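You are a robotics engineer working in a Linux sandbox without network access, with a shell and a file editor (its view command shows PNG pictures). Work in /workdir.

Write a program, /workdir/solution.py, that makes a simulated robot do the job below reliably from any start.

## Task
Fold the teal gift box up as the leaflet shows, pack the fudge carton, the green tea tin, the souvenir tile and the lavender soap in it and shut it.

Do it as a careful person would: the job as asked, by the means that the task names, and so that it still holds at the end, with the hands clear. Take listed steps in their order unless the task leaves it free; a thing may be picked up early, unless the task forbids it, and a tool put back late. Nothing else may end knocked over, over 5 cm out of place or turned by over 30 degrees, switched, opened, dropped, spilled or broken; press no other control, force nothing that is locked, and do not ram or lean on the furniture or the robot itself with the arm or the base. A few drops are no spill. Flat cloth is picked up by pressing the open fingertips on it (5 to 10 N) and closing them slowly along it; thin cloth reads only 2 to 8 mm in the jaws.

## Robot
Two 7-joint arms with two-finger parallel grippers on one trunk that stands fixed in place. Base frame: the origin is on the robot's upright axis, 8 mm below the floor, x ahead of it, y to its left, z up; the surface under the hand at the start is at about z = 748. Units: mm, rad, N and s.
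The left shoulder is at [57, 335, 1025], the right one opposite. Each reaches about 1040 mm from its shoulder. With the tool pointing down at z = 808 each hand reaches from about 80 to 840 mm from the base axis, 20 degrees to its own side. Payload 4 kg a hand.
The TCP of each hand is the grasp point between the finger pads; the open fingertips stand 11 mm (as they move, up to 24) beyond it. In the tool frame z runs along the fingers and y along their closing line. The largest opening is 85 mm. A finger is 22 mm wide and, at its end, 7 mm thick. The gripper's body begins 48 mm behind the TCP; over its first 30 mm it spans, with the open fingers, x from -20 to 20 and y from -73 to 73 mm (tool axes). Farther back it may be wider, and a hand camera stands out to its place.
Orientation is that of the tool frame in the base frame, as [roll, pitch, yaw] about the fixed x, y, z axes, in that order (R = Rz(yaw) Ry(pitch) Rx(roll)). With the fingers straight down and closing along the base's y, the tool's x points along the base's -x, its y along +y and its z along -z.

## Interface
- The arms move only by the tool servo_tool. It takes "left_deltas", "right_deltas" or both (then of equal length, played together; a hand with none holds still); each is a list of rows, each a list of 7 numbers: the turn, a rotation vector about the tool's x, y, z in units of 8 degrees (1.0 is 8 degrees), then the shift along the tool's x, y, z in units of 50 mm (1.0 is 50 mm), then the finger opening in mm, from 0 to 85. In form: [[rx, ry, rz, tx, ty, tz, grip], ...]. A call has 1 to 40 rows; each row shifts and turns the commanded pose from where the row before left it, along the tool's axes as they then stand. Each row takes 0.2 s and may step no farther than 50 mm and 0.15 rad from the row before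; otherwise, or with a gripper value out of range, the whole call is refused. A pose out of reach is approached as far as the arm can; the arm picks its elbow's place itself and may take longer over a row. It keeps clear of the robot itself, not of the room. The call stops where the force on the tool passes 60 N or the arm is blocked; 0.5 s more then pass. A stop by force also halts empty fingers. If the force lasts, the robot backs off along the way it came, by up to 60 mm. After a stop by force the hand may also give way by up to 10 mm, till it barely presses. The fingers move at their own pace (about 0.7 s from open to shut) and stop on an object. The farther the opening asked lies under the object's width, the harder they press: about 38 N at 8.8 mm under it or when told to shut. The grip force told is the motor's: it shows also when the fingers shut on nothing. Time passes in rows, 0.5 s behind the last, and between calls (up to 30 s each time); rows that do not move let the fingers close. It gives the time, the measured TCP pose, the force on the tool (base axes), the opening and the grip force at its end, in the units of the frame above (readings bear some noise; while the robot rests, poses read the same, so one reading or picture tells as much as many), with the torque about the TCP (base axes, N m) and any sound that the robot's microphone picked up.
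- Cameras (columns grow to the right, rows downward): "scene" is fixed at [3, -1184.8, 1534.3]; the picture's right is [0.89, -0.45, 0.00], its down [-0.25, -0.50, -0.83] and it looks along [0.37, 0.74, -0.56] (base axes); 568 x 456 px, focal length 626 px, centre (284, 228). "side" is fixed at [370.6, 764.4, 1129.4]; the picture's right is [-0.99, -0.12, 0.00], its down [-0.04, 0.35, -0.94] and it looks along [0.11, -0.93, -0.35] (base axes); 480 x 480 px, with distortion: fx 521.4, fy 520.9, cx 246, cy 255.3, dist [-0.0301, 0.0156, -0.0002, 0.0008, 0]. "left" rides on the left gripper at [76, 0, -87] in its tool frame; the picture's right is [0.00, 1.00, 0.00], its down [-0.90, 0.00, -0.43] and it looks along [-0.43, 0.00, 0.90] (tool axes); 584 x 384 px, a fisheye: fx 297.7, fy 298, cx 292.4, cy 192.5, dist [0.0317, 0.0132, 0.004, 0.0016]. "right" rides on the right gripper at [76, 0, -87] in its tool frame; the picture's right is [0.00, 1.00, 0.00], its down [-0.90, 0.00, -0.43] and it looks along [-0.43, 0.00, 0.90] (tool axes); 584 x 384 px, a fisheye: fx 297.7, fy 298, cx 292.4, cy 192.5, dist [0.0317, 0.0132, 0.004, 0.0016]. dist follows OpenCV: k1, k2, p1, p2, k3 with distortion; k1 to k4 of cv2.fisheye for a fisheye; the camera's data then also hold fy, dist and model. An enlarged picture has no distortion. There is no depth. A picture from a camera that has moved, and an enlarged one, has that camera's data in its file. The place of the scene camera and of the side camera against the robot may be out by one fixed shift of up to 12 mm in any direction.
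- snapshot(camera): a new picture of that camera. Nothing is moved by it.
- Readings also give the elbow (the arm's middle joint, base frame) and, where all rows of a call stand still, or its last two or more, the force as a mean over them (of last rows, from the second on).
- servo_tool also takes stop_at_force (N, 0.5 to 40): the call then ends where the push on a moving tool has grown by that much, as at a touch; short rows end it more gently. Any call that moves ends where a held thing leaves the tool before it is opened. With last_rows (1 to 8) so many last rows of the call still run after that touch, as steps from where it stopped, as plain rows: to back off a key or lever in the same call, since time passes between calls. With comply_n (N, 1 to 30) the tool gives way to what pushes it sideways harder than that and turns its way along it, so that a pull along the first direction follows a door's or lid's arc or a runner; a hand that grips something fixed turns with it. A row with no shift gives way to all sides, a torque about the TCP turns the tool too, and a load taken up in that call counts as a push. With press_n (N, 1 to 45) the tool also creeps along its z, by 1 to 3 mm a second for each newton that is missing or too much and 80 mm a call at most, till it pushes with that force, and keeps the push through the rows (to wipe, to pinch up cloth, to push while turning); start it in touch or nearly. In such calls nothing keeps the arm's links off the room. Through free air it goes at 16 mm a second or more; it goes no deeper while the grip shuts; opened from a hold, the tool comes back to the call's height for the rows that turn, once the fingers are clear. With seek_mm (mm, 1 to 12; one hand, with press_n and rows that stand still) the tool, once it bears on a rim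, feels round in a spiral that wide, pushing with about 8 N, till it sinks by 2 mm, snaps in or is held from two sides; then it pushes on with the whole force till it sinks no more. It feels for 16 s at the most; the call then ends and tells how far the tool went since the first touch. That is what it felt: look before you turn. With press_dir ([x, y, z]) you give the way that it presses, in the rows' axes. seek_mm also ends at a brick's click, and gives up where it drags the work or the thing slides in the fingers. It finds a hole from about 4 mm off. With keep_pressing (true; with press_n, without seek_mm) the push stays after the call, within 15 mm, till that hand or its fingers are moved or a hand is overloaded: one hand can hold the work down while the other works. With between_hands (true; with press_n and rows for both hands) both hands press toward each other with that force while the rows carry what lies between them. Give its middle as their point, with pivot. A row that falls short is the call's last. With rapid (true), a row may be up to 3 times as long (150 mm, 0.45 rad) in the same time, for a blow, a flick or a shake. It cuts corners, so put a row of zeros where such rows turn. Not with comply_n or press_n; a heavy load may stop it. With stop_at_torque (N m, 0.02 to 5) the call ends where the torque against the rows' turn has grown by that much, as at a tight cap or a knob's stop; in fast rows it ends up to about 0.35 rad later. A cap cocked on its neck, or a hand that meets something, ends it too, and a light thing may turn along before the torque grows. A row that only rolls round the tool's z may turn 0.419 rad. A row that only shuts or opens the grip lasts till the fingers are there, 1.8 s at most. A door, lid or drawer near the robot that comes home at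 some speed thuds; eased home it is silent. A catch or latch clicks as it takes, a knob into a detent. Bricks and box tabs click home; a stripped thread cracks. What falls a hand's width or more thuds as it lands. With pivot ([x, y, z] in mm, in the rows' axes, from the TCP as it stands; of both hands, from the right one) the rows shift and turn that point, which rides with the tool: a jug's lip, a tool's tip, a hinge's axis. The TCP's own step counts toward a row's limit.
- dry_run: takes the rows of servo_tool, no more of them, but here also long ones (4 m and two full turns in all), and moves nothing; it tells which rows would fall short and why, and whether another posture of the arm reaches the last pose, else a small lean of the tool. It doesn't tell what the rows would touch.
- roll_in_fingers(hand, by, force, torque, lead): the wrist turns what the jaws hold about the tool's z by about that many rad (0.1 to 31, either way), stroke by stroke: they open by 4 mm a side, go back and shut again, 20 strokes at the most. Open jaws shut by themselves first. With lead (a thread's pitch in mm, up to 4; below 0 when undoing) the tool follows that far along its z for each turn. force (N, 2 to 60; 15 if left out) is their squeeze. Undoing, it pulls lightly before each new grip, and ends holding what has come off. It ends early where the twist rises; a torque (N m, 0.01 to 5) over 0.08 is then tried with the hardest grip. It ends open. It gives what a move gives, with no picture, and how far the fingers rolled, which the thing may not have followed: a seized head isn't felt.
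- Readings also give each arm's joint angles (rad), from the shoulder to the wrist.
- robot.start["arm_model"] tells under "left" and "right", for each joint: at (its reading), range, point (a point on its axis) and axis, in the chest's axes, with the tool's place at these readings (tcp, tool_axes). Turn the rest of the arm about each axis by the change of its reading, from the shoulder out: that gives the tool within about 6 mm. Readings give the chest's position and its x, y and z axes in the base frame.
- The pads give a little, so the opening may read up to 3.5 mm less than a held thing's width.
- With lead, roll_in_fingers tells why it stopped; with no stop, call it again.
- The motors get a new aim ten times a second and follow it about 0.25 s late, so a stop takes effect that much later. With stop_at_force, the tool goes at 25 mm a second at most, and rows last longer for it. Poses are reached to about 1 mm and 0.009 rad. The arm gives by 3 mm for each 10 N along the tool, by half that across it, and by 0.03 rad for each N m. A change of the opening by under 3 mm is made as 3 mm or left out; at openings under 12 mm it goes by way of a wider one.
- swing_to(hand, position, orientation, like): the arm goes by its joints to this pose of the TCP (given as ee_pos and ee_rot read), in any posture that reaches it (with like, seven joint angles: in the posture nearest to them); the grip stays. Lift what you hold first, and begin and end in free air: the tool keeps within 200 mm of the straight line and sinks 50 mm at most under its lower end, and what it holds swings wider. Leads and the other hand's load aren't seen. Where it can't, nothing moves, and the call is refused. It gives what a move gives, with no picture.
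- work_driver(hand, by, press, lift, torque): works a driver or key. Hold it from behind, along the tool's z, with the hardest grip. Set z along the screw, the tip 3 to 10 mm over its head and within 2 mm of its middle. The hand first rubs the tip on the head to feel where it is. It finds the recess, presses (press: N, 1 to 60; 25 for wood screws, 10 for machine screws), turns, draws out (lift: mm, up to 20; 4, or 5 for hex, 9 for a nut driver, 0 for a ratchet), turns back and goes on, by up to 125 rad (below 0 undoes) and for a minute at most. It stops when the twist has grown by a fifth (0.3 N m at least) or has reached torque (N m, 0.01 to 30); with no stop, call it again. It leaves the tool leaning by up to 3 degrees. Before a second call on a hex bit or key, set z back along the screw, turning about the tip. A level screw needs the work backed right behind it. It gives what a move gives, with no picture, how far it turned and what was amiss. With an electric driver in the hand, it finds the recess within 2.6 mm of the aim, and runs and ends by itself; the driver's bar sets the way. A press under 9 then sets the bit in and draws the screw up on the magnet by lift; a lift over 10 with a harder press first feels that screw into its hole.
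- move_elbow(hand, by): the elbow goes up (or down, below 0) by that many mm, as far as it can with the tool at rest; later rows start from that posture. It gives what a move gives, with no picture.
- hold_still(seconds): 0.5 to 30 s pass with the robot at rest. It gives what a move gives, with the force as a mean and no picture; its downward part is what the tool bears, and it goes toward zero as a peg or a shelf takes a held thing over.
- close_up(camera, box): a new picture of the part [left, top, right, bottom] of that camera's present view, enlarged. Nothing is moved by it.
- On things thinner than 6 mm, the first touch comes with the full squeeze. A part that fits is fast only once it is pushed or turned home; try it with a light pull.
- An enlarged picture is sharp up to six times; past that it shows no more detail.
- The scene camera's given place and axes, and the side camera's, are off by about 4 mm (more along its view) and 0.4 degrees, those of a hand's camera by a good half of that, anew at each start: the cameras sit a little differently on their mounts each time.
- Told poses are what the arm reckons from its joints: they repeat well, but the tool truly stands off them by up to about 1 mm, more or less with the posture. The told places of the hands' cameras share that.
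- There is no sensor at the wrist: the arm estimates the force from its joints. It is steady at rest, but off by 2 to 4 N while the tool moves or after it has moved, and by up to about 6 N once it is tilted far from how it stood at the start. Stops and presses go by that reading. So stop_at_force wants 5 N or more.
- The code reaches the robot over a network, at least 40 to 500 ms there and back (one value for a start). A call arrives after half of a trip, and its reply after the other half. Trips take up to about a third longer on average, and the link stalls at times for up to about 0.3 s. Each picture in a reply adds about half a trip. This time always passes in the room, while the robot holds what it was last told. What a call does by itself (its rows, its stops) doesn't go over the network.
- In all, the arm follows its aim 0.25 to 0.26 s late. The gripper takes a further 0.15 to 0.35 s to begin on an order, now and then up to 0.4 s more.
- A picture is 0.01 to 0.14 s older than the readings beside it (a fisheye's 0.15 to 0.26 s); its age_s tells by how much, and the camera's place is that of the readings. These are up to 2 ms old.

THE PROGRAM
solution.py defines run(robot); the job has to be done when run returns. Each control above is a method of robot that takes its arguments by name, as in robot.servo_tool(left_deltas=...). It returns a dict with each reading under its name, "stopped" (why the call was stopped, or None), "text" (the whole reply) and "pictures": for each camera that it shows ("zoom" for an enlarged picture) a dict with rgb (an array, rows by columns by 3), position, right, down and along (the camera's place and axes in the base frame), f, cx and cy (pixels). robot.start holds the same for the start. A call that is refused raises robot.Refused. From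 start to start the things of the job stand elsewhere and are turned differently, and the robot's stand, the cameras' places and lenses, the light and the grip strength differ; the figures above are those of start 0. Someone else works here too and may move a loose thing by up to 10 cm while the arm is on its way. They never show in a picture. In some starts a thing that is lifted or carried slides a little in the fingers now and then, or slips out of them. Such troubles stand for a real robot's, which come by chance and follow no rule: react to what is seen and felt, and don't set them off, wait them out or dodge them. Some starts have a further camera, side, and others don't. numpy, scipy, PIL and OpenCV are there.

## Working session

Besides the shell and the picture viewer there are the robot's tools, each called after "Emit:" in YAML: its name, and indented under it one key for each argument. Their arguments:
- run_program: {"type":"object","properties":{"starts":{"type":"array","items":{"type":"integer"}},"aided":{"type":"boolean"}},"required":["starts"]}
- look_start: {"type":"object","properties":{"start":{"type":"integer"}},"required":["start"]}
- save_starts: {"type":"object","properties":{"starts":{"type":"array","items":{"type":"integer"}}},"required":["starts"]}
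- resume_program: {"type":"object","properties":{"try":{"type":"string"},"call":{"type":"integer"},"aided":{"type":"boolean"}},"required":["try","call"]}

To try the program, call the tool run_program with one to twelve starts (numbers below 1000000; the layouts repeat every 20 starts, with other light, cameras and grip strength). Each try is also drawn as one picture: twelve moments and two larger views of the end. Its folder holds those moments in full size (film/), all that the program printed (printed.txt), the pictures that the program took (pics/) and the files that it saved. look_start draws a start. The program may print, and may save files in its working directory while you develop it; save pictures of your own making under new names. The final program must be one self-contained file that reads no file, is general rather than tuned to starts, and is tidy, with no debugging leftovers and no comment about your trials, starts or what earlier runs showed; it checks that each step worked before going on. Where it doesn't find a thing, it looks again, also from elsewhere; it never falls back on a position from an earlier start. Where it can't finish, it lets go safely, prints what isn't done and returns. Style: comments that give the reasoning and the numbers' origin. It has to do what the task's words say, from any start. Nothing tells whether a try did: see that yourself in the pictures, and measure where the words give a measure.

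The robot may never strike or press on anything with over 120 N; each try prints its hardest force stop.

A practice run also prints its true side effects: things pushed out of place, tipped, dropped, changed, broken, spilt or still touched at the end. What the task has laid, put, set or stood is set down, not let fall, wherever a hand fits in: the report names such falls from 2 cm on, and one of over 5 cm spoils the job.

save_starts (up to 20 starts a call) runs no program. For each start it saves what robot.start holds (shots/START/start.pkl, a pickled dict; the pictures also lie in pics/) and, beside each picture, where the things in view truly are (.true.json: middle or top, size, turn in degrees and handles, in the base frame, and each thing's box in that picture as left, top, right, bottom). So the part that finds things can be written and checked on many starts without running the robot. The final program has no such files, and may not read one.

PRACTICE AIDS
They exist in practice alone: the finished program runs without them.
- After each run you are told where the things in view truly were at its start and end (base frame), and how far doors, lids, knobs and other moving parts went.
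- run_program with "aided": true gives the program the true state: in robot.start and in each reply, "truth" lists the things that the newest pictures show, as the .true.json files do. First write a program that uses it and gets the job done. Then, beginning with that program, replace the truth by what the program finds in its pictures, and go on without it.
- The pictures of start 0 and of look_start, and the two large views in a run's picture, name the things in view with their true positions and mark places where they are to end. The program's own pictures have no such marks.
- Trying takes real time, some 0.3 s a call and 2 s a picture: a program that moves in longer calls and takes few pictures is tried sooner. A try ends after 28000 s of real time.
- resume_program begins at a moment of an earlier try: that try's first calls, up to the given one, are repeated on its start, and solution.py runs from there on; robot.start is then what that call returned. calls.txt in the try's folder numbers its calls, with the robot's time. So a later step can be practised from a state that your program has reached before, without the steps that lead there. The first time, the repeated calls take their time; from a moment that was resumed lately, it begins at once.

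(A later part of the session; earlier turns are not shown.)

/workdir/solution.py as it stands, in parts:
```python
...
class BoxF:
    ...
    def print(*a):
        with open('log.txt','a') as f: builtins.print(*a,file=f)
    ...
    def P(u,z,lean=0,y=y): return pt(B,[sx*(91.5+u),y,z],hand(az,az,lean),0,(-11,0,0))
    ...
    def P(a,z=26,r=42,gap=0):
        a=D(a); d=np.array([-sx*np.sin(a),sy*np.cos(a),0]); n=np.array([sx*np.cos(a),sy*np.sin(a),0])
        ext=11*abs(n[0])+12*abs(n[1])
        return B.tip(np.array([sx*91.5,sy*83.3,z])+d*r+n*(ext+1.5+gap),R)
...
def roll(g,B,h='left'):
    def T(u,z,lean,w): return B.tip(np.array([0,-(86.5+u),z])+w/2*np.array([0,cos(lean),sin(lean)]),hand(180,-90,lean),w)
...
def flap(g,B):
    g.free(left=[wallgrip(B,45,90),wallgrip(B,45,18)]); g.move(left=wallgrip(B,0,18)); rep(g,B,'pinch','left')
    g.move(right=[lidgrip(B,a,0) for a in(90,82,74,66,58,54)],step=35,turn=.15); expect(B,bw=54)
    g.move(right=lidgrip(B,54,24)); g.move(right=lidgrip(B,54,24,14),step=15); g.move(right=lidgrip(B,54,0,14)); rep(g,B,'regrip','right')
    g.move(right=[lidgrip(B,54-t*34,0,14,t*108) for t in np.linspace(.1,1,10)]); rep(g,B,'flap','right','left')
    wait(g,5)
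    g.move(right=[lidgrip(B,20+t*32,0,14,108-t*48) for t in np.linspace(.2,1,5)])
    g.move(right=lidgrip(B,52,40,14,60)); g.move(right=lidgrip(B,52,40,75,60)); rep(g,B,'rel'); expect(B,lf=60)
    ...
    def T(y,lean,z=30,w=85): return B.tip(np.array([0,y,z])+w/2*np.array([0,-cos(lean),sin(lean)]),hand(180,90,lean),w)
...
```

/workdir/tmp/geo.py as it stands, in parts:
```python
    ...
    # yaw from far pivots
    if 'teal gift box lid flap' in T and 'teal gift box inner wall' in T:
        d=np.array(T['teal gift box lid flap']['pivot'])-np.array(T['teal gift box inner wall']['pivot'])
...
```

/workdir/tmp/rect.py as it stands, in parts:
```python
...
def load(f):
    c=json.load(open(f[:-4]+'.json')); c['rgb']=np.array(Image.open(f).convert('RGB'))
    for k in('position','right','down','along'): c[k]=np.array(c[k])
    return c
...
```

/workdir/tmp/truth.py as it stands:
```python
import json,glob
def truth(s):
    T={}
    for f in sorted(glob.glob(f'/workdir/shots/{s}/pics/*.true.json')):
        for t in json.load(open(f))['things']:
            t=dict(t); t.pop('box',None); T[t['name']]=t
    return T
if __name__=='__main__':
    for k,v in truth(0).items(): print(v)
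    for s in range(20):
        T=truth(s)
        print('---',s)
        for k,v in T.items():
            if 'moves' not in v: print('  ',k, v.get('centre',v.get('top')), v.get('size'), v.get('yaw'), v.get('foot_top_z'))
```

View /workdir/tmp/m.png

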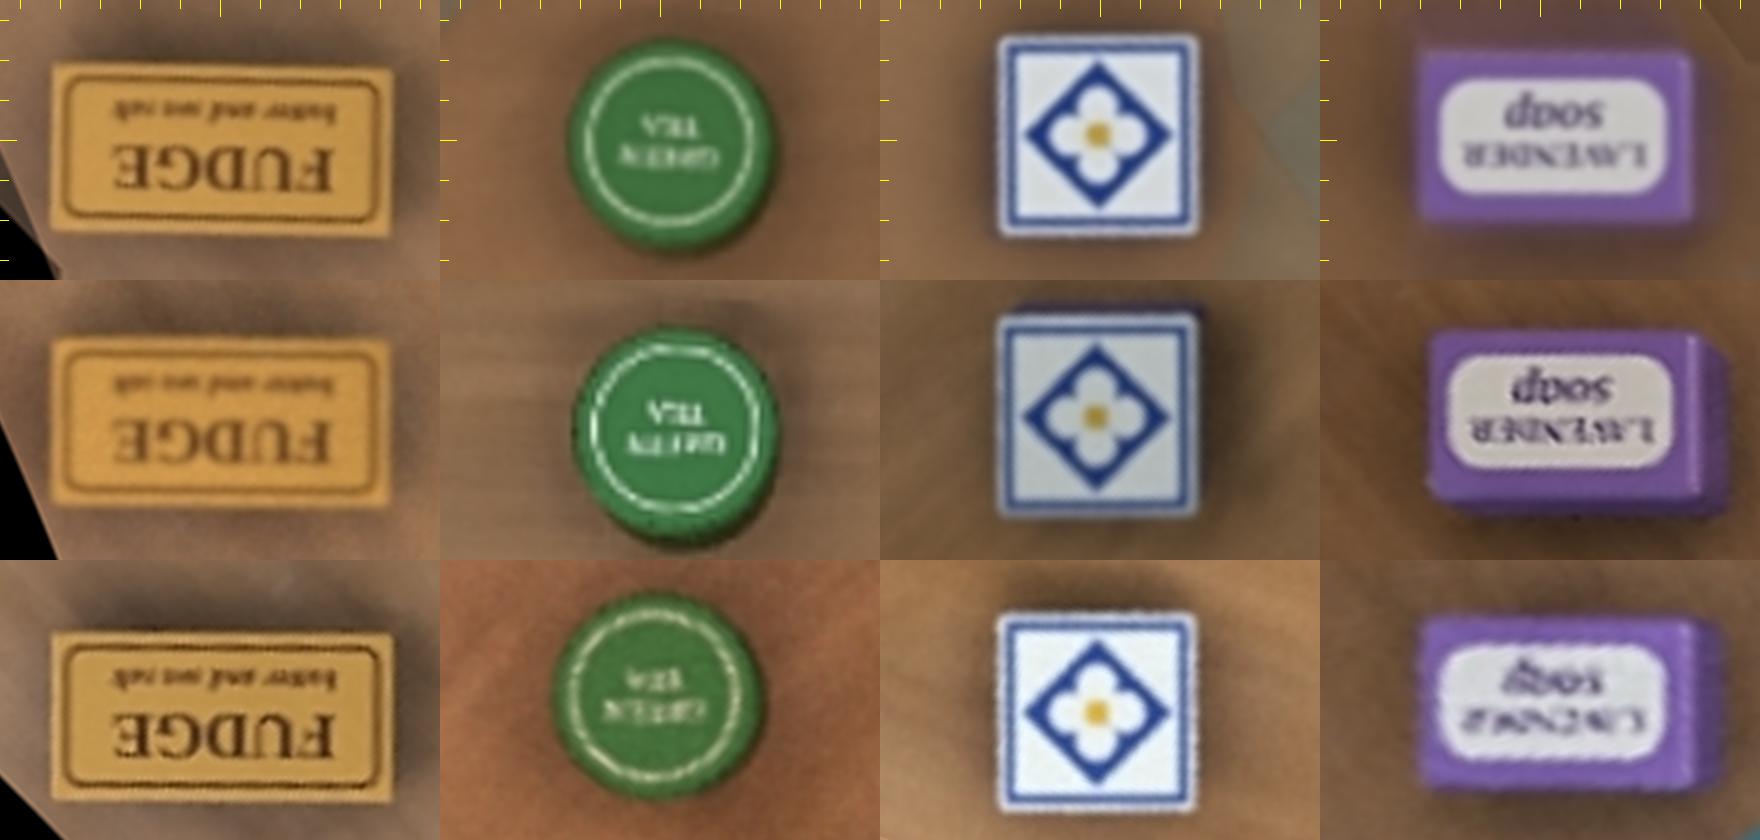

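```bash
cd /workdir && for r in 023_start7 024_start7 025_start7; do echo == $r; awk '/^def run/,0' runs/$r/solution.py | cut -c1-220; cut -c1-170 runs/$r/log.txt; done; echo; cut -c1-170 runs/022_start7/log.txt
```

```text
== 023_start7
def run(robot):
    g=Rig(robot); B=BoxF([426,58,745],D(180)); h='left'
    def T(u,z,lean,w,grip=0): return B.tip(np.array([0,-(86.5+u),z])+w/2*np.array([0,cos(lean),sin(lean)]),hand(180,-90,lean),w)[:2]+(grip,)
    wait(g,1); rep(g,B,'w',h)
    for l,w in((6,18),(12,16),(6,12),(0,9.6)):
        g.move(left=T(1.5,19,l,w),turn=.05); rep(g,B,l,h)
    g.move(left=T(-9,19,0,30,30) if 0 else (None,None,30)); wait(g,.5); rep(g,B,'open',h)
    g.move(left=(g.cmd[h][0]+[0,0,70],None)); rep(g,B,'up',h)
    g.zoom('scene',B.w([0,-80,40]),260); g.snap('right')
#1 193s w  l -2,-80,19 F -1,4,8 w22.0 | fw=89 iw=66 lbe=-21 lfe=90 ls=90 rbe=-14 rfe=90 rs=90 wt=95 box 425 60 747 179 t0
#2 194s 6  l -1,-82,19 F -3,1,7 w18.7 | fw=89 iw=81 lbe=-21 lfe=90 ls=90 rbe=-14 rfe=90 rs=90 wt=84 box 425 61 747 180 t0
#3 196s 12  l -0,-83,19 F -2,3,5 w16.6 | fw=89 iw=93 lbe=-21 lfe=90 ls=90 rbe=-14 rfe=90 rs=90 wt=77 box 424 61 747 180 t0
#4 198s 6  l -0,-84,20 F -2,2,6 w15.8 | fw=89 iw=94 lbe=-21 lfe=90 ls=90 rbe=-14 rfe=90 rs=90 wt=76 box 424 61 747 180 t0
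#5 199s 0  l -0,-84,21 F 1,1,10 w15.5 | fw=89 iw=94 lbe=-21 lfe=90 ls=90 rbe=-14 rfe=90 rs=89 wt=76 box 424 61 747 180 t0
#7 202s open  l -1,-83,21 F -1,1,1 w30.2 | fw=88 iw=86 lbe=-21 lfe=90 ls=90 rbe=-14 rfe=90 rs=89 wt=72 box 424 61 747 180 t0
#8 203s up  l 0,-87,87 F -0,0,1 w29.5 | fw=52 iw=55 lbe=-21 lfe=86 ls=89 rbe=-14 rfe=86 rs=87 wt=57 box 424 63 747 -180 t0
== 024_start7
def run(robot):
    HIDE.extend(['ear','side'])
    g=Rig(robot); B=BoxF([425,60,745],D(180)); h='left'
    def T(u,z,lean,w,grip=0): return B.tip(np.array([0,-(86.5+u),z])+w/2*np.array([0,cos(lean),sin(lean)]),hand(180,-90,lean),w)[:2]+(grip,)
    def R(t): rep(g,B,(t,g.r['left_finger_force']),h)
    g.move(left=T(2.5,19,0,32,32)); g.move(left=T(2.5,9,0,32,32),step=3); R('low')
    g.move(left=T(1.5,9,0,22)); wait(g,1); R('shut')
    g.zoom('right',B.w([45,-70,3]),70)
    for l,w in((4,18),(8,16),(4,12),(0,9.6),(-4,9.6),(4,9.6),(0,9.6)):
        g.move(left=T(1.5,10,l,w),turn=.05); R(l)
        if l==8: g.zoom('right',B.w([45,-70,3]),70)
    g.zoom('right',B.w([45,-70,3]),70)
#2 194s ('low', 0.6)  l 0,-76,7 F -1,-0,5 w32.4 | fw=89 iw=62 wt=97 box 425 60 747 180 t0
#4 197s ('shut', 23.0)  l 0,-84,7 F 1,-4,6 w9.4 | fw=90 iw=110 wt=70 box 426 60 747 180 t0
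#7 199s (4, 22.6)  l 0,-84,7 F -1,0,-2 w10.1 | bw=-0 fw=90 iw=110 wt=70 box 426 61 747 180 t0
#8 200s (8, 22.0)  l 1,-85,7 F -1,3,-6 w12.2 | bw=-1 fw=90 iw=110 wt=70 box 425 62 748 180 t1
#10 201s (4, 22.4)  l 0,-86,7 F 0,3,-4 w10.8 | fw=90 iw=106 wt=74 box 426 63 747 180 t0
#11 202s (0, 23.0)  l -0,-87,8 F -0,1,1 w9.4 | fw=90 iw=103 wt=77 box 426 63 747 180 t0
NOTE ['heard: click, click']
#12 203s (-4, 22.6)  l -0,-87,9 F 2,-1,6 w10.4 | bw=1 fw=90 iw=101 wt=79 box 426 63 748 180 t1
#13 204s (4, 22.5)  l 1,-87,7 F -1,4,0 w10.1 | bw=-1 fw=90 iw=101 wt=79 box 425 64 747 180 t0
#14 206s (0, 22.5)  l 0,-87,8 F 1,-0,1 w9.4 | fw=90 iw=101 wt=80 box 425 64 747 180 t0
== 025_start7
def run(robot):
    g=Rig(robot); B=BoxF([425,64,745],D(180)); h='left'; expect(B,ls=90,rs=90,lfe=90,rfe=90,fw=90,wt=90,iw=90)
    if g.r['time']==0: g.move(right=B.tip([0,55,10],hand(-90,90,42),40),left=wallgrip(B,10))
    HIDE.extend(['front ear','side'])
    g.move(left=wallgrip(B,25,9)); g.move(left=wallgrip(B,25,75)); rep(g,B,'open',h)
    g.move(left=wallgrip(B,0,70)); g.move(left=wallgrip(B,0,49,dy=3),step=5); rep(g,B,'seat',h)
    g.move(left=wallgrip(B,0,70)); g.move(left=wallgrip(B,40,70)); g.move(left=wallgrip(B,40)); g.move(left=wallgrip(B,0)); rep(g,B,'pinch',h)
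    P,R=g.pose('right'); g.move(right=(P+[0,0,25],R,40),step=10); g.free(right=B.tip([0,90,100],hand(-90,90,42),0))
    HIDE.extend(['front wall','inner','top'])
    ear(g,B,'right',1,1); ear(g,B,'right',-1,1)
    g.snap('right'); B=boxf(g,745)
    raise_lid(g,B); g.snap('scene')
    wing(g,B,-1); wing(g,B,1); g.zoom('scene',B.w([0,50,110]),450); g.zoom('side',B.w([0,50,110]),400)
    B=boxf(g,745); flap(g,B); g.zoom('scene',B.w([0,50,110]),450); rep(g,B,'end')
#2 208s open  l 1,-83,75 F 1,-2,0 w25.2 | fw=90 iw=100 lbe=-21 rbe=-14 wt=80 box 426 64 747 180 t0
#4 211s seat  l 1,-81,58 F 4,-6,21 w0.0 | fw=90 iw=94 lbe=-21 rbe=-14 wt=86 box 426 64 747 180 t0
#8 216s pinch  l 0,-83,18 F 0,-1,2 w9.7 | fw=90 iw=94 lbe=-21 rbe=-14 wt=86 box 426 63 747 180 t0
#12 226s ear  r 55,56,24 F -0,0,1 w0.0 | lbe=-21 rbe=143 box 425 63 747 180 t0
#14 234s rel  | lbe=-21 rbe=84 box 426 63 747 180 t0
#16 240s ear  r -56,56,25 F 1,0,-0 w0.0 | lbe=144 rbe=84 box 426 64 747 -180 t0
#18 249s rel  | lbe=84 rbe=84 box 426 64 747 -180 t0
#21 253s tilt  l 0,-88,18 F -1,2,4 w9.7 | lbe=84 l=-1 rbe=84 box 427 67 767 -180 t13
#25 257s level  l -0,-84,18 F -0,-6,9 w9.7 | lbe=84 l=6 lf=1 rbe=84 box 428 64 747 -180 t0
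#26 259s pinch  r -1,280,63 F 2,2,0 w3.2 | lbe=84 l=8 lf=-1 rbe=84 box 428 64 747 -180 t0
#27 262s up  r 0,88,205 F -0,1,5 w3.2 l -0,-84,18 F -0,-5,7 w9.7 | lbe=84 l=8 lf=-2 rbe=84 box 428 64 747 -180 t0
#28 263s press  r 0,87,204 F 3,1,19 w3.6 | lbe=84 l=14 lf=-4 rbe=84 box 428 64 747 -180 t0
#30 266s rel  r 0,88,200 F 1,1,11 w4.3 | lbe=84 l=29 lf=-7 rbe=84 box 428 64 747 -180 t0
#33 270s edge  l -138,103,164 F -15,3,2 w0.0 r 4,86,198 F 9,0,11 w4.3 | bw=64 lbe=88 llw=1 l=33 lf=-7 rbe=88 box 424 70 747 -180 t0
#34 272s mid  l -132,75,163 F -12,4,2 w0.0 r 5,85,197 F 11,2,8 w3.2 | bw=59 lbe=88 llw=25 l=32 lf=-1 rbe=87 box 418 93 747 -178 t0
#35 274s 120  l -85,56,155 F -10,2,2 w0.0 r 3,86,195 F 5,1,3 w3.2 | bw=54 lbe=87 llw=113 l=36 rbe=87 box 423 96 747 -179 t0
#36 276s over  l -68,75,154 F -7,-2,4 w0.0 r 2,87,194 F 4,2,2 w2.9 | bw=54 lbe=87 llw=164 l=36 rbe=87 box 425 97 747 180 t0
#38 287s rel  | bw=54 lbe=87 llw=97 l=34 rbe=87 box 428 96 747 -180 t0
#40 296s edge  l 133,106,164 F 3,1,2 w0.0 r -2,87,195 F -3,1,2 w2.9 | bw=56 lbe=87 llw=97 l=34 rbe=87 rlw=1 box 430 97 747 180 t0
#41 298s mid  l 128,78,165 F 2,5,4 w0.0 r -3,86,195 F -3,-3,1 w4.0 | bw=56 lbe=87 llw=97 l=33 lf=1 rbe=87 rlw=24 box 438 100 747 177 t0
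#42 300s 120  l 85,57,155 F 4,2,4 w0.0 r -4,87,194 F -6,-0,2 w3.2 | bw=53 lbe=87 llw=97 l=35 lf=2 rbe=87 rlw=109 box 436 100 747 179 t0
#43 302s over  l 67,76,154 F 0,-2,3 w0.0 r -4,89,195 F -4,3,1 w3.2 | bw=54 lbe=87 llw=97 l=36 lf=1 rbe=87 rlw=161 box 433 96 747 180 t0
#45 313s rel  | bw=55 lbe=87 llw=97 l=34 rbe=87 rlw=96 box 428 96 747 180 t0
#50 322s pinch  l 1,-83,18 F -0,-2,1 w9.7 | bw=55 lbe=87 llw=97 l=34 rbe=87 rlw=96 box 428 96 747 -180 t0
#54 328s regrip  r -1,223,188 F 2,-0,0 w3.2 | bw=55 lbe=87 llw=97 l=18 lf=-4 rbe=87 rlw=96 box 429 95 747 -180 t0
#55 330s flap  r -2,283,87 F -3,-2,0 w3.2 l 0,-83,18 F 1,1,2 w9.7 | bw=55 lbe=87 llw=97 l=13 lf=104 rbe=87 rlw=96 box 429 95 747 -180 t0
#59 340s rel  | bw=55 lbe=84 llw=97 l=18 lf=56 rbe=84 rlw=96 box 429 95 747 -180 t0
#60 340s end  | bw=55 lbe=84 llw=97 l=18 lf=56 rbe=84 rlw=96 box 429 95 747 -180 t0

#2 6s hold  r 25,35,9 F 4,7,39 w44.3 |  box 415 56 747 -179 t0
#5 15s edge  l -156,-2,1 F -15,1,1 w0.0 | ls=1 box 414 57 747 -179 t0
#6 18s 19  l -150,-3,23 F -15,-2,1 w0.0 | ls=24 box 413 57 747 -179 t0
#7 20s 35  l -139,-3,40 F -11,-4,3 w0.0 | ls=46 box 413 57 747 -179 t0
#10 29s over  l -68,-0,27 F -5,-3,18 w0.0 | lbe=-18 lfe=-18 ls=144 box 413 58 747 -179 t0
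#11 37s held  l -65,-0,23 F -4,-1,12 w0.0 | lbe=-45 lfe=-45 ls=151 box 413 58 747 -179 t0
#13 42s rel  | lbe=-21 lfe=-21 ls=89 box 413 58 747 -179 t0
NOTE ['stopped in row 5 (right hand): the held thing left the tool; the com
#17 48s hold  r -25,35,9 F 6,6,37 w43.6 | lbe=-21 lfe=-21 ls=89 box 413 58 747 -179 t0
#19 58s edge  l 154,-1,-0 F 18,-4,12 w0.0 | lbe=-21 lfe=-21 ls=89 box 416 58 747 -179 t0
#20 61s 19  l 148,-2,19 F 12,-3,-0 w0.0 | lbe=-21 lfe=-21 ls=89 rs=19 box 419 59 747 -179 t0
#21 63s 35  l 132,0,37 F 1,-1,0 w0.0 | lbe=-21 lfe=-21 ls=89 rs=8 box 419 59 747 -179 t0
#24 72s over  l 64,0,25 F 7,-4,21 w0.0 | lbe=-21 lfe=-21 ls=88 rbe=-18 rfe=-18 rs=144 box 427 58 747 -180 t0
#25 80s held  l 62,0,23 F 4,-2,16 w0.0 | lbe=-21 lfe=-21 ls=88 rbe=-30 rfe=-30 rs=148 box 427 58 747 -180 t0
#27 84s rel  | lbe=-21 lfe=-21 ls=88 rbe=-14 rfe=-14 rs=87 box 427 58 747 -180 t0
NOTE ['stopped in row 5 (right hand): the held thing left the tool; the com
#31 90s hold  r -0,54,10 F 4,4,29 w42.5 | lbe=-21 lfe=-21 ls=88 rbe=-14 rfe=-14 rs=87 box 424 58 747 -180 t0
#33 99s ear  l 56,-55,29 F 1,-3,1 w0.0 | lbe=-21 lfe=-21 ls=88 rbe=-14 rfe=148 rs=82 wt=1 box 429 56 747 178 t0
#35 108s rel  | lbe=-21 lfe=-21 ls=88 rbe=-14 rfe=86 rs=82 wt=1 box 428 56 747 178 t0
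#37 111s touch  l 100,-61,37 F 2,-1,1 w0.0 | lbe=-21 lfe=-21 ls=88 rbe=-14 rfe=86 rs=88 wt=1 box 428 57 747 179 t0
#38 113s rel  | lbe=-21 lfe=-21 ls=88 rbe=-14 rfe=86 rs=87 wt=1 box 428 57 747 179 t0
SHORT left [0.6 0.4 2.8] [0.185, 0.799, -0.23, 1.545, 0.223, 0.822, -0.497]
#40 119s ear  l -55,-55,26 F 0,-2,1 w0.0 | lbe=-21 lfe=139 ls=88 rbe=-14 rfe=86 rs=87 wt=1 box 428 57 747 179 t0
#42 128s rel  | lbe=-21 lfe=81 ls=86 rbe=-14 rfe=86 rs=87 wt=1 box 428 57 747 179 t0
#44 131s touch  l -105,-62,35 F -10,-4,2 w0.0 | lbe=-21 lfe=81 ls=92 rbe=-14 rfe=86 rs=87 wt=1 box 426 58 747 179 t0
#45 133s rel  | lbe=-21 lfe=81 ls=89 rbe=-14 rfe=86 rs=87 wt=1 box 426 58 747 179 t0
#48 141s edge  l 0,-212,10 F -1,-12,0 w0.0 | fw=3 iw=3 lbe=-21 lfe=81 ls=89 rbe=-14 rfe=86 rs=87 wt=4 box 426 58 747 179 t0
#50 146s bent  l 1,-151,58 F 1,-6,4 w0.0 | fw=7 iw=13 lbe=-21 lfe=81 ls=89 rbe=-14 rfe=86 rs=87 wt=74 box 426 58 747 180 t0
#52 150s rel  l 1,-186,80 F 0,0,1 w0.0 | lbe=-21 lfe=81 ls=89 rbe=-14 rfe=86 rs=87 wt=40 box 426 58 747 180 t0
#54 156s pinch  l 0,-164,35 F -4,2,4 w2.9 | fw=2 iw=4 lbe=-21 lfe=81 ls=89 rbe=-14 rfe=86 rs=87 wt=48 box 426 58 747 180 t0
#55 160s up  l -0,-76,95 F -1,-6,-3 w2.9 | bw=1 fw=87 iw=-3 lbe=-21 lfe=89 ls=84 rbe=-14 rfe=89 rs=87 wt=25 box 426 58 747 180 t1
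#59 170s rel  l 1,-128,122 F -0,-1,0 w60.5 | fw=48 lbe=-21 lfe=82 ls=84 rbe=-14 rfe=86 rs=87 wt=34 box 426 58 747 180 t0
#61 175s vert  l 1,-108,53 F -3,-2,3 w60.5 | fw=76 iw=2 lbe=-21 lfe=87 ls=83 rbe=-14 rfe=88 rs=87 wt=48 box 426 58 747 180 t0
#62 177s 60  l 1,-71,53 F -4,-2,5 w60.5 | fw=90 iw=5 lbe=-21 lfe=97 ls=83 rbe=-14 rfe=92 rs=87 wt=57 box 426 59 747 180 t0
#64 179s 90  l -0,-68,46 F -1,-3,5 w51.1 | fw=91 iw=12 lbe=-21 lfe=97 ls=88 rbe=-14 rfe=94 rs=88 wt=80 box 426 59 747 180 t0
#65 181s 124  l 0,-68,36 F -0,-4,7 w40.7 | fw=90 iw=24 lbe=-21 lfe=93 ls=90 rbe=-14 rfe=93 rs=90 wt=98 box 426 59 747 180 t0
#67 183s (27, 35)  l -1,-71,30 F 0,-3,9 w36.0 | fw=90 iw=34 lbe=-21 lfe=92 ls=90 rbe=-14 rfe=92 rs=90 wt=98 box 426 59 747 180 t0
#68 184s (22, 30)  l -1,-73,26 F -1,-3,9 w31.7 | fw=90 iw=44 lbe=-21 lfe=91 ls=90 rbe=-14 rfe=92 rs=90 wt=98 box 426 59 747 180 t0
NOTE ['stopped in row 3 (left hand): the held thing left the tool; the comm
#70 187s (18, 24)  l -1,-76,19 F -1,-0,5 w25.6 | fw=90 iw=58 lbe=-21 lfe=90 ls=90 rbe=-14 rfe=90 rs=90 wt=98 box 426 59 747 180 t0
#71 188s (16, 18)  l -1,-78,19 F -1,1,9 w22.7 | fw=89 iw=63 lbe=-21 lfe=90 ls=90 rbe=-14 rfe=90 rs=90 wt=97 box 426 59 747 180 t0
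#74 191s shut  l -0,-80,19 F -1,5,8 w22.3 | fw=89 iw=65 lbe=-21 lfe=90 ls=90 rbe=-14 rfe=90 rs=90 wt=95 box 425 60 747 179 t0
```

```bash
cd /workdir && mkdir -p src
cat > src/a_model.py <<'E'
"""Fold the teal gift box as its leaflet shows, pack the four gifts in it and shut it.

The blank is first slid to where both arms reach all round it. Then, in the leaflet's order: sides, front ears,
front wall, inner wall with its tabs, back ears, back wall and lid, wings and flap, packing, shutting.
Creased card springs back to about 0.6 of its fold, so a panel that has to stand by itself is folded to some
150 degrees and held there for a few seconds.

Box frame: origin under the middle of the base, y towards the lid, x towards the robot, z up. Where the lid lies
to the robot's left the frame is mirrored and the arms swap parts, so one set of moves serves both ways round.
Lengths are in mm, angles in degrees, forces in N.
"""
import copy

import cv2
import numpy as np
from scipy.optimize import least_squares, minimize
from scipy.spatial.transform import Rotation

HANDS = ("left", "right")
SIDE = {"left": 1, "right": -1}
UP = np.array([0.0, 0.0, 1.0])


class Failed(Exception):
    """A step did not work and cannot be mended."""


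def sin(angle):
    return np.sin(np.radians(angle))


def cos(angle):
    return np.cos(np.radians(angle))


def wrap(angle, period=360):
    return (angle + period / 2) % period - period / 2


def rotation(vector):
    """Matrix of a rotation vector given in degrees."""
    return cv2.Rodrigues(np.radians(np.asarray(vector, float)))[0]


def grid(xs, ys, z):
    x, y = np.meshgrid(xs, ys, indexing="ij")
    return np.stack([x, y, np.full(x.shape, float(z))], -1)


# ---------------------------------------------------------------------------------------------------- the box

# The blank as measured in enlarged pictures: half the base, the walls' height, the lid's length, the thickness.
HALF_X, HALF_Y, WALL, LID, CARD = 91.5, 86.5, 55.0, 163.0, 3.0


def symmetric(half):
    return np.array(half + [(-x, y) for x, y in reversed(half)], float)


def cut_blank():
    """Each panel as (panel it hangs on, point on its crease, crease direction, outline when flat)."""
    panels = {
        "base": (None, None, None, symmetric([(91.5, -86.5), (91.5, 86.5)])),
        "front wall": ("base", (0, -86.5), (-1, 0), symmetric([(93, -86.5), (93, -141.5)])),
        "wall top": ("front wall", (0, -141.5), (-1, 0), symmetric([(89, -141.5), (89, -148.1)])),
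        "inner wall": ("wall top", (0, -148.1), (-1, 0), symmetric(
            [(89, -148.1), (86.3, -201.8), (67, -201.8), (66, -204.8), (34, -204.8), (33, -201.8)])),
        "back wall": ("base", (0, 86.5), (1, 0), symmetric([(91, 86.5), (91, 141.5)])),
        "lid": ("back wall", (0, 141.5), (1, 0), symmetric([(87, 141.5), (87, 304.5)])),
        "flap": ("lid", (0, 304.5), (1, 0), symmetric([(82, 304.5), (70, 350.5)])),
    }
    side = np.array([(91.5, -83.3), (146.5, -83.3), (146.5, 83.3), (91.5, 83.3)])
    ear = np.array([(94.5, 83.3), (145, 83.3), (145, 124), (135.5, 143), (94.5, 143)])
    wing = np.array([(87, 297), (133, 280), (133, 200), (124, 181), (114, 166), (105, 156), (96, 150), (87, 148.0)])
    for name, sx in (("far", -1), ("near", 1)):
        panels[f"{name} side"] = ("base", (sx * 91.5, 0), (0, -sx), side * (sx, 1))
        panels[f"{name} front ear"] = (f"{name} side", (0, -83.3), (-1, 0), ear * (sx, -1))
        panels[f"{name} back ear"] = (f"{name} side", (0, 83.3), (1, 0), ear * (sx, 1))
        panels[f"{name} wing"] = ("lid", (sx * 87, 0), (0, -sx), wing * (sx, 1))
    return panels


def along_outline(outline, spacing=6.0):
    """Evenly spaced points on an outline, corners left out, each with its outward direction."""
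    turning = np.sign(cv2.contourArea(outline.astype(np.float32), oriented=True))
    points, outward = [], []
    for a, b in zip(outline, np.roll(outline, -1, 0)):
        length = np.linalg.norm(b - a)
        count = int(length / spacing)
        for k in range(count):
            points.append([*(a + (b - a) * (k + 0.5) / count), CARD / 2])
            outward.append(np.array([b[1] - a[1], a[0] - b[0], 0]) * turning / length)
    return np.array(points), np.array(outward)


def subdivided(outline):
    """An outline in short pieces, since a fisheye bends straight edges."""
    ends = zip(outline, np.roll(outline, -1, 0))
    points = np.vstack([np.linspace(a, b, int(np.linalg.norm(b - a) / 20) + 1, endpoint=False) for a, b in ends])
    return np.column_stack([points, np.full(len(points), CARD / 2)])


PANELS = cut_blank()
EDGES = {name: along_outline(panel[3]) for name, panel in PANELS.items()}
OUTLINES = {name: subdivided(panel[3]) for name, panel in PANELS.items()}
END = {-1: "far", 1: "near"}


class Box:
    """Where the box stands and how far each crease is folded, as far as is known."""

    def __init__(self, x, y, z, heading):
        self.state = dict.fromkeys(PANELS, 0.0)
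        self.state.update(x=x, y=y, z=z, heading=heading)    # heading: the way from the base to the lid
        self.mirrored = bool(sin(heading) > 0)

    def varied(self, changes):
        other = copy.copy(self)
        other.state = {**self.state, **changes}
        return other

    @property
    def origin(self):
        return np.array([self.state[key] for key in "xyz"], float)

    @property
    def axes(self):
        return rotation(UP * (self.state["heading"] - 90)) * (-1 if self.mirrored else 1, 1, 1)

    def to_world(self, points):
        return self.origin + np.asarray(points, float) @ self.axes.T

    def to_box(self, points):
        return (np.asarray(points, float) - self.origin) @ self.axes

    def placings(self):
        """For each panel the turn and shift that take its points from the flat blank to the robot's frame."""
        placed = {"base": (self.axes, self.origin)}
        for name, (parent, point, direction, _) in PANELS.items():
            if parent:
                fold = rotation(np.array([*direction, 0]) * self.state[name])
                point = np.array([*point, CARD / 2])
                turn, shift = placed[parent]
                placed[name] = (turn @ fold, shift + turn @ (point - fold @ point))
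        return placed

    def outlines(self):
        return [OUTLINES[name] @ turn.T + shift for name, (turn, shift) in self.placings().items()]


E
cat > src/b_vision.py <<'E'
# ---------------------------------------------------------------------------------------------------- seeing

class Picture:
    """One camera picture. Its mount (shift and turn in the camera's axes) corrects the camera's told place."""

    def __init__(self, data, mount):
        self.data, self.mount = data, mount
        self.position = np.array(data["position"], float)
        self.axes = np.array([data["right"], data["down"], data["along"]], float).T
        self.rgb = cv2.GaussianBlur(np.asarray(data["rgb"], np.float32), (0, 0), 0.6)
        red, green, blue = np.moveaxis(self.rgb, -1, 0)
        # Colour ratios hold in light and shade: teal reads about 0.35, wood 0.3, the robot's greys under 0.1.
        cyan = np.minimum(green, blue)
        self.tealness = (cyan - red) / (cyan + red + 20)
        self.teal = (self.tealness > 0.13) & (blue < 1.35 * green) & (green < 1.35 * blue)
        self.wood = ((red - blue) / (red + blue + 20) > 0.12) & (red > green)
        self.evidence = np.where(self.teal, 1, np.where(self.wood, -1, -0.1)).astype(np.float32)
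        self.contrast = cyan - red

    def project(self, points):
        """Pixel (column, row) of points in the robot's frame, by OpenCV's lens models."""
        local = ((points - self.position) @ self.axes - self.mount[:3]) @ rotation(self.mount[3:])
        x, y, z = np.moveaxis(local, -1, 0)
        k = self.data.get("dist")
        if self.data.get("model") == "fisheye":
            radius = np.hypot(x, y) + 1e-9
            angle = np.arctan2(radius, z)
            scale = angle * np.polyval([*k[::-1], 1], angle ** 2) / radius
            u, v = x * scale, y * scale
        else:
            u, v = x / np.maximum(z, 1), y / np.maximum(z, 1)
            if k is not None:
                r2 = np.minimum(u * u + v * v, 1.5)
                scale = np.polyval([k[4], k[1], k[0], 1], r2)
                u, v = u * scale, v * scale
        focal = self.data["f"]
        return np.stack([self.data["cx"] + focal * u, self.data["cy"] + self.data.get("fy", focal) * v], -1) - 0.5

    def read(self, layer, points):
        """Values of one of this picture's layers at a table of points; 0 outside the picture."""
        return sample(layer, self.project(points))

    def silhouette(self, box):
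        mask = np.zeros(self.teal.shape, np.uint8)
        for outline in box.outlines():
            corners = np.clip(self.project(outline), -3000, 3000)
            cv2.fillPoly(mask, [np.int32(np.round(corners * 8))], 1, shift=3)
        return mask


def sample(layer, pixels):
    pixels = np.clip(pixels, -9, 9000).astype(np.float32)
    return cv2.remap(np.asarray(layer, np.float32), pixels[..., 0], pixels[..., 1], cv2.INTER_LINEAR)


def agreement(box, pictures):
    """How much teal, less how much bare table, the pictures show where this box would be."""
    return sum(float(picture.evidence[picture.silhouette(box) > 0].sum()) for picture in pictures)


def find_blank(pictures, table):
    """The flat blank's rough place: its shape is tried at every turn on a map of the table top."""
    cell, radius = 5, 75
    points = grid(np.arange(-100, 1200, cell), np.arange(-900, 900, cell), table + CARD)
    seen = np.array([picture.read(picture.evidence, points) for picture in pictures])
    teal_map = (seen.sum(0) / np.maximum(np.abs(seen).sum(0), 1)).astype(np.float32)
    best, found = 0.45, None    # the right place scores 0.7 or more
    for heading in range(-180, 180, 4):
        shape = np.zeros((2 * radius + 1,) * 2, np.float32)
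        for outline in Box(0, 0, 0, heading).outlines():
            cv2.fillPoly(shape, [np.int32(np.round(outline[:, 1::-1] / cell + radius))], 1)
        pattern = 2 * shape - cv2.dilate(shape, np.ones((9, 9)))
        scores = cv2.matchTemplate(teal_map, pattern / np.abs(pattern).sum(), cv2.TM_CCORR)
        row, column = np.unravel_index(scores.argmax(), scores.shape)
        if scores[row, column] > best:
            best, found = scores[row, column], Box(*points[row + radius, column + radius, :2], table, heading)
    return found


def match_edges(box, picture, reach):
    """Where the box's outline against the table really runs, within reach pixels of where it is expected.

    Gives, by panel, the outline points on the flat blank, their outward directions and the pixels found.
    """
    mask = cv2.morphologyEx(picture.silhouette(box), cv2.MORPH_CLOSE, np.ones((5, 5))).astype(np.float32)
    offsets = np.arange(-reach - 3, reach + 3.01, 0.5)
    matches = {}
    for name, (turn, shift) in box.placings().items():
        points, outward = EDGES[name]
        # Cut edges are brown, so the teal outline is that of the face that is turned to the camera.
        ray = picture.position - (turn @ points.mean(0) + shift)
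        facing = turn[:, 2] @ ray / np.linalg.norm(ray)
        if abs(facing) < 0.15:
            continue
        points = points + UP * np.sign(facing) * CARD / 2
        pixels = picture.project(points @ turn.T + shift)
        along = picture.project((points + np.cross(outward, UP)) @ turn.T + shift) - pixels
        beyond = picture.project((points + outward) @ turn.T + shift) - pixels
        normals = along[:, ::-1] * (1, -1) / (np.linalg.norm(along, axis=1, keepdims=True) + 1e-9)
        normals *= np.sign((normals * beyond).sum(1, keepdims=True))
        lines = pixels[:, None] + offsets[:, None] * normals[:, None]
        contrast, evidence = sample(picture.contrast, lines), sample(picture.evidence, lines)
        # An edge is the steepest fall in colour with teal 3 px (6 samples) before it and wood 3 px behind it.
        falls = (contrast[:, 4:-8] - contrast[:, 8:-4]) * (evidence[:, :-12] > 0.5) * (evidence[:, 12:] < -0.7)
        weights = np.maximum(falls - 0.7 * falls.max(1, keepdims=True), 0)
        weights *= np.abs(np.arange(falls.shape[1]) - falls.argmax(1)[:, None]) < 5
        distances = weights @ offsets[6:-6] / (weights.sum(1) + 1e-9)
        good = (falls.max(1) > 10) & (sample(mask, lines)[:, offsets >= 2.5].max(1) < 0.5)
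        if good.any():
            matches[name] = (points[good], normals[good], (pixels + distances[:, None] * normals)[good])
    return matches


def fit_box(box, pictures, spreads, reaches=(14, 6, 3), mounts=()):
    """Fits the values named in spreads (how far each may be off), and any camera mounts given, to the outline.

    Gives the fitted box and the number of outline points that lie within a pixel of it.
    """
    keys = list(spreads)
    # The mounts' spread is the told one: a good 2 mm and 0.2 degrees.
    spread = np.array([*spreads.values(), *[2, 2, 2, 0.25, 0.25, 0.25] * len(mounts)], float)
    expected = np.array([*(box.state[key] for key in keys), *np.zeros(6 * len(mounts))])
    values = np.concatenate([expected[:len(keys)], *mounts])

    def apply(values):
        for mount, new in zip(mounts, values[len(keys):].reshape(-1, 6)):
            mount[:] = new
        return box.varied(dict(zip(keys, values)))

    def misses(values, matched):
        placed = apply(values).placings()
        result = [np.zeros(0)]
        for picture, matches in matched:
            if matches:
                points = np.vstack([match[0] @ placed[name][0].T + placed[name][1] for name, match in matches.items()])
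                normals, found = (np.vstack([match[k] for match in matches.values()]) for k in (1, 2))
                result.append(((picture.project(points) - found) * normals).sum(1))
        return np.concatenate(result)

    def residuals(values, matched, tolerance):
        miss = misses(values, matched)
        robust = np.sign(miss) * tolerance * np.sqrt(np.log1p((miss / tolerance) ** 2))
        return np.concatenate([robust, (values - expected) / spread])

    for reach in reaches:
        matched = [(picture, match_edges(apply(values), picture, reach)) for picture in pictures]
        values = least_squares(residuals, values, x_scale=spread, args=(matched, reach / 4), max_nfev=12).x
    return apply(values), int((np.abs(misses(values, matched)) < 1).sum())


def rounded_rectangle(u, v, half_u, half_v, radius):
    """Signed distance from the outline of a rectangle with round corners."""
    a, b = np.abs(u) - half_u + radius, np.abs(v) - half_v + radius
    return np.hypot(np.maximum(a, 0), np.maximum(b, 0)) + np.minimum(np.maximum(a, b), 0) - radius


# The print on each gift's top as brightness over (along, across) in mm. Lines of text are drawn as bands.
def fudge_print(u, v):
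    frame = np.abs(rounded_rectangle(u, v, 38.8, 17.4, 5)) < 0.6
    return 1 - 0.7 * frame - (np.abs(u) < 27.5) * (0.28 * (np.abs(v - 4.5) < 5.5) + 0.2 * (np.abs(v + 9.7) < 2.2))


def tin_print(u, v):
    return 0.3 + 0.7 * (np.abs(np.hypot(u, v) - 20.6) < 0.7) + 0.2 * (np.hypot(u, v) < 9)


def tile_print(u, v):
    far, near = np.maximum(np.abs(u), np.abs(v)), np.minimum(np.abs(u), np.abs(v))
    flower = (np.hypot(far - 6.7, near) < 4.8) | (far < 4)
    return 1 - 0.75 * ((np.abs(far - 22.3) < 1.1) | (far + near < 19) & ~flower) - 0.25 * (np.hypot(u, v) < 3.2)


def soap_print(u, v):
    text = (np.abs(u) < 18) & (np.abs(np.abs(v) - 5) < 3)
    return 0.5 + 0.5 * (rounded_rectangle(u, v, 28, 14.3, 8) < 0) - 0.22 * text


class Gift:
    """A thing to pack. Its print repeats every period degrees, and so does a good grip every grip_period."""

    def __init__(self, name, size, drawing, period, grip_period, hue, berth):
        self.name, self.drawing, self.period, self.grip_period = name, drawing, period, grip_period
        self.length, self.width, self.height = size
        self.hue, self.berth = np.array(hue), berth
        self.place, self.turn = None, 0.0    # the middle of its underside, the direction of its length

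    def covers(self, u, v, margin=0.0):
        radius = self.width / 2 if self.period < 90 else 2
        return rounded_rectangle(u, v, self.length / 2, self.width / 2, radius) < margin

    def pattern(self, turn, cell, blur):
        """The turned print as a camera would blur it, and the top's extent, on a square of cells."""
        count = int(np.hypot(self.length, self.width) / 2 / cell)
        steps = (np.arange(3 * (2 * count + 1)) - 3 * count - 1) * cell / 3
        u, v, _ = np.moveaxis(grid(steps, steps, 0) @ rotation(UP * turn), -1, 0)
        drawn = cv2.GaussianBlur(self.drawing(u, v).astype(np.float32), (0, 0), 3 * blur / cell)
        return drawn[1::3, 1::3], self.covers(u, v, -blur)[1::3, 1::3]

    def search(self, picture, middle, radius):
        """Best match of the print within radius of middle (at the underside's height): score, place and turn."""
        top = np.asarray(middle) + UP * self.height
        cell = 2.0
        brightness = picture.rgb[..., 0] + picture.rgb[..., 1]
        steps = np.arange(-radius - 50, radius + 50, cell / 2)
        view = cv2.GaussianBlur(picture.read(brightness, top + grid(steps, steps, 0)), (0, 0), 0.9)[::2, ::2]
        candidates = []
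        for turn in np.arange(0, self.period, 7.5):
            drawn, mask = self.pattern(turn, cell, 1.5)
            drawn = (drawn - drawn[mask].mean()) * mask
            total, squares = (cv2.matchTemplate(layer, np.float32(mask), cv2.TM_CCORR) for layer in (view, view ** 2))
            # A floor of 6 grey levels on the spread keeps the wood's faint grain from scoring.
            spread = np.sqrt(np.maximum(squares - total ** 2 / mask.sum(), 0) + 36 * mask.sum())
            scores = cv2.matchTemplate(view, drawn / np.linalg.norm(drawn), cv2.TM_CCORR) / spread
            index = np.unravel_index(scores.argmax(), scores.shape)
            candidates.append((scores[index], *steps[::2][np.array(index) + len(mask) // 2], turn))
        results = [self.refine(picture, brightness, top + (x, y, 0), turn) for _, x, y, turn in sorted(candidates)[-3:]]
        return max(results, key=lambda result: result[0])

    def refine(self, picture, brightness, top, turn):
        pixel = np.linalg.norm(top - picture.position) / picture.data["f"]
        drawn, mask = self.pattern(0, 1.0, max(0.9, pixel))
        steps = np.arange(len(mask)) - len(mask) // 2
        points = grid(steps, steps, 0)[mask][None]
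        drawn = drawn[mask] - drawn[mask].mean()

        def laid(change):
            return top + (change[0], change[1], 0) + points @ rotation(UP * (turn + change[2])).T

        def misfit(change):
            seen = picture.read(brightness, laid(change))[0]
            return -(seen @ drawn) / np.linalg.norm(drawn) / np.sqrt(len(seen) * (seen.var() + 16))

        simplex = np.vstack([np.zeros(3), np.diag([1.5, 1.5, 3])])
        best = minimize(misfit, simplex[0], method="Nelder-Mead", options=dict(initial_simplex=simplex, xatol=0.05))
        colour = picture.read(picture.rgb, laid(best.x))[0].mean(0)
        right_hue = colour @ self.hue > -0.02 * colour.sum()
        return -best.fun * right_hue, top + (best.x[0], best.x[1], -self.height), turn + best.x[2]


def list_gifts():
    """The gifts, each with a colour difference that is positive on it and its berth (x, y) in the box.

    They lie in two columns with their length along y. That leaves a finger's room between the columns, the
    knuckles clear of the sides, and 10 mm at the walls for the wings and the flap.
    """
    return [Gift("fudge carton", (85, 42, 20), fudge_print, 360, 180, (1, 0, -1), (37, -23)),
            Gift("green tea tin", (52, 52, 21), tin_print, 1, 15, (-1, 1, 0), (-32, -33)),
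            Gift("souvenir tile", (50, 50, 16), tile_print, 90, 90, (-0.85, 0, 1), (33, 49)),
            Gift("lavender soap", (70, 44, 20), soap_print, 180, 180, (0.4, -1, 0.5), (-36, 34))]


E
cat > tmp/tv1.py <<'E'
import sys,time,pickle; sys.path[:0]=['tmp']
from truth import truth
exec(open('src/a_model.py').read()+open('src/b_vision.py').read())
np.set_printoptions(suppress=True,precision=1,linewidth=200)
ims=[]
for s in range(20):
    st=pickle.load(open(f'shots/{s}/start.pkl','rb')); T=truth(s); b=T['teal gift box']
    M={k:np.zeros(6) for k in st['pictures']}; P={k:Picture(v,M[k]) for k,v in st['pictures'].items()}
    t=time.time(); B=find_blank([P[k] for k in('left','right','scene')],743); t1=time.time()-t
    def err(B): return np.array([*(B.origin-[*b['centre'][:2],b['foot_top_z'][0]]),wrap(B.state['heading']-90-b['yaw'])])
    B2,n=fit_box(B,[P[k] for k in('left','right')],dict(x=20,y=20,z=10,heading=5),mounts=[M['left'],M['right']])
    print(s,err(B),err(B2),n,M['left'],M['right'],'%.1f %.1f'%(t1,time.time()-t))
    pts=grid(np.arange(1000,150,-4),np.arange(750,-750,-4),b['foot_top_z'][0])
    w=np.max([p.read(p.wood,pts) for k,p in P.items() if k!='side'],0); te=np.mean([p.read(p.teal,pts) for k,p in P.items() if k!='side'],0)
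    im=np.uint8(np.dstack([te*255,te*255,w*200])); 
    for x in(300,660): im[(1000-x)//4]=255
    ims.append(im)
cv2.imwrite('tmp/m.png',np.vstack([np.hstack(ims[i:i+5]) for i in range(0,20,5)]))
E
python3 tmp/tv1.py
```

```text
0 [-4.  4. -5.  1.] [ 1.2  0.8 -2.  -0.3] 327 [ 1.  -0.6 -2.2  0.1 -0.1  0.2] [-1.   0.5  2.3 -0.1  0.3  0.1] 0.1 0.3
1 [-1.  0. -4.  2.] [-4.1  0.2 -0.3 -0. ] 403 [-0.2 -1.8  1.6  0.  -0.1  0.1] [ 0.2  1.8 -1.4 -0.2 -0.1 -0.1] 0.1 0.2
2 [ 4.  3. -6.  2.] [-0.9  0.2 -4.4 -0.2] 422 [-0.9  0.1 -3.   0.1  0.1  0.1] [ 0.9 -0.1  3.1  0.   0.2  0.2] 0.1 0.3
3 [ 0. -7. -4.  2.] [-1.1 -0.9  2.6  0.4] 394 [ 1.6  1.3 -0.7 -0.1  0.2  0. ] [-1.6 -1.4  1.   0.   0.3  0.1] 0.1 0.2
4 [ 1. -3. -5.  0.] [-2.2 -1.5 -1.2 -0.4] 367 [ 0.  -0.  -2.2  0.1 -0.1  0.1] [-0.  -0.   2.4 -0.1  0.1  0.1] 0.1 0.2
5 [-3.  2.  8.  0.] [-0.2 -1.5 -1.   0.3] 474 [ 1.1  0.4 -0.3  0.3  0.1 -0.1] [-1.  -0.3 -0.  -0.1  0.   0.1] 0.1 0.2
6 [ 2. -6. -4. -1.] [-3.3 -0.7  0.3  0.1] 468 [ 0.9 -0.1 -2.4  0.1  0.2  0. ] [-0.9  0.1  2.5 -0.3  0.3  0.3] 0.1 0.3
7 [-5. -1. -2.  1.] [-1.   0.5 -1.4 -0.3] 381 [-0.3 -0.1 -2.6  0.2 -0.   0.1] [ 0.3  0.1  2.6 -0.1  0.3  0.2] 0.1 0.3
8 [-2.  3.  1.  0.] [-3.3  0.3 -0.3 -0.4] 394 [ 1.9 -0.6 -3.3  0.1 -0.   0.2] [-1.9  0.6  3.2 -0.1 -0.   0. ] 0.1 0.2
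9 [-3.  1. -2.  0.] [-3.4 -0.4  0.2 -0.6] 435 [-1.2  0.6 -1.9  0.  -0.1  0.1] [ 1.2 -0.7  2.   0.   0.2 -0. ] 0.1 0.2
10 [-2. -2. -4.  2.] [0.2 0.5 0.5 0.5] 452 [ 1.2  0.7 -0.9 -0.   0.  -0.1] [-1.3 -0.8  1.1  0.1  0.2  0.2] 0.1 0.2
11 [-2. -5.  4.  0.] [ 1.8  0.  -1.5  0.4] 469 [ 2.2 -0.2  0.5  0.2  0.2  0.1] [-2.3  0.3 -0.8 -0.1 -0.   0. ] 0.1 0.2
12 [-4.  0. -4.  0.] [ 0.9 -0.2 -0.5  0.5] 443 [-0.3 -1.5  3.2  0.1 -0.2 -0.1] [ 0.3  1.4 -3.1 -0.1 -0.4 -0.2] 0.1 0.3
13 [-3.  8.  0.  1.] [-2.7  0.3 -5.  -0.1] 442 [ 0.8  1.  -0.6  0.1  0.1  0.1] [-0.7 -0.9  0.4  0.1  0.2 -0. ] 0.1 0.3
14 [-2.  4.  6.  2.] [ 2.7  0.3 -1.6  0.3] 347 [ 1.8  0.5 -3.2 -0.  -0.1 -0. ] [-1.7 -0.4  2.9  0.2  0.1  0.1] 0.1 0.2
15 [ 1. -1.  0.  0.] [ 0.1 -0.4 -0.5  0. ] 343 [-0.1 -1.1 -1.9  0.1 -0.1  0.3] [ 0.1  1.1  1.9 -0.2 -0.1 -0.1] 0.1 0.2
16 [-12.  -3.   8.   1.] [-2.1  1.3 -2.3  0.5] 395 [ 0.3  1.6 -0.9  0.   0.2 -0.2] [-0.3 -1.5  0.5 -0.1  0.1  0.2] 0.1 0.3
17 [-6.  5.  4.  0.] [-0.6 -1.2 -1.6 -0. ] 317 [ 0.3  0.6 -1.7  0.1 -0.1 -0.1] [-0.2 -0.6  1.5 -0.1 -0.1  0.1] 0.1 0.3
18 [4. 0. 2. 0.] [-1.8 -0.5  2.6 -0.2] 237 [-0.4  0.5 -1.6 -0.  -0.2 -0. ] [ 0.4 -0.5  1.7 -0.2  0.1  0. ] 0.1 0.2
19 [-9.  2.  5. -1.] [-0.5  0.7 -1.8  0.7] 405 [-0.1 -1.3  1.1  0.1 -0.  -0.1] [ 0.1  1.4 -1.3 -0.1 -0.5 -0.1] 0.1 0.2
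```

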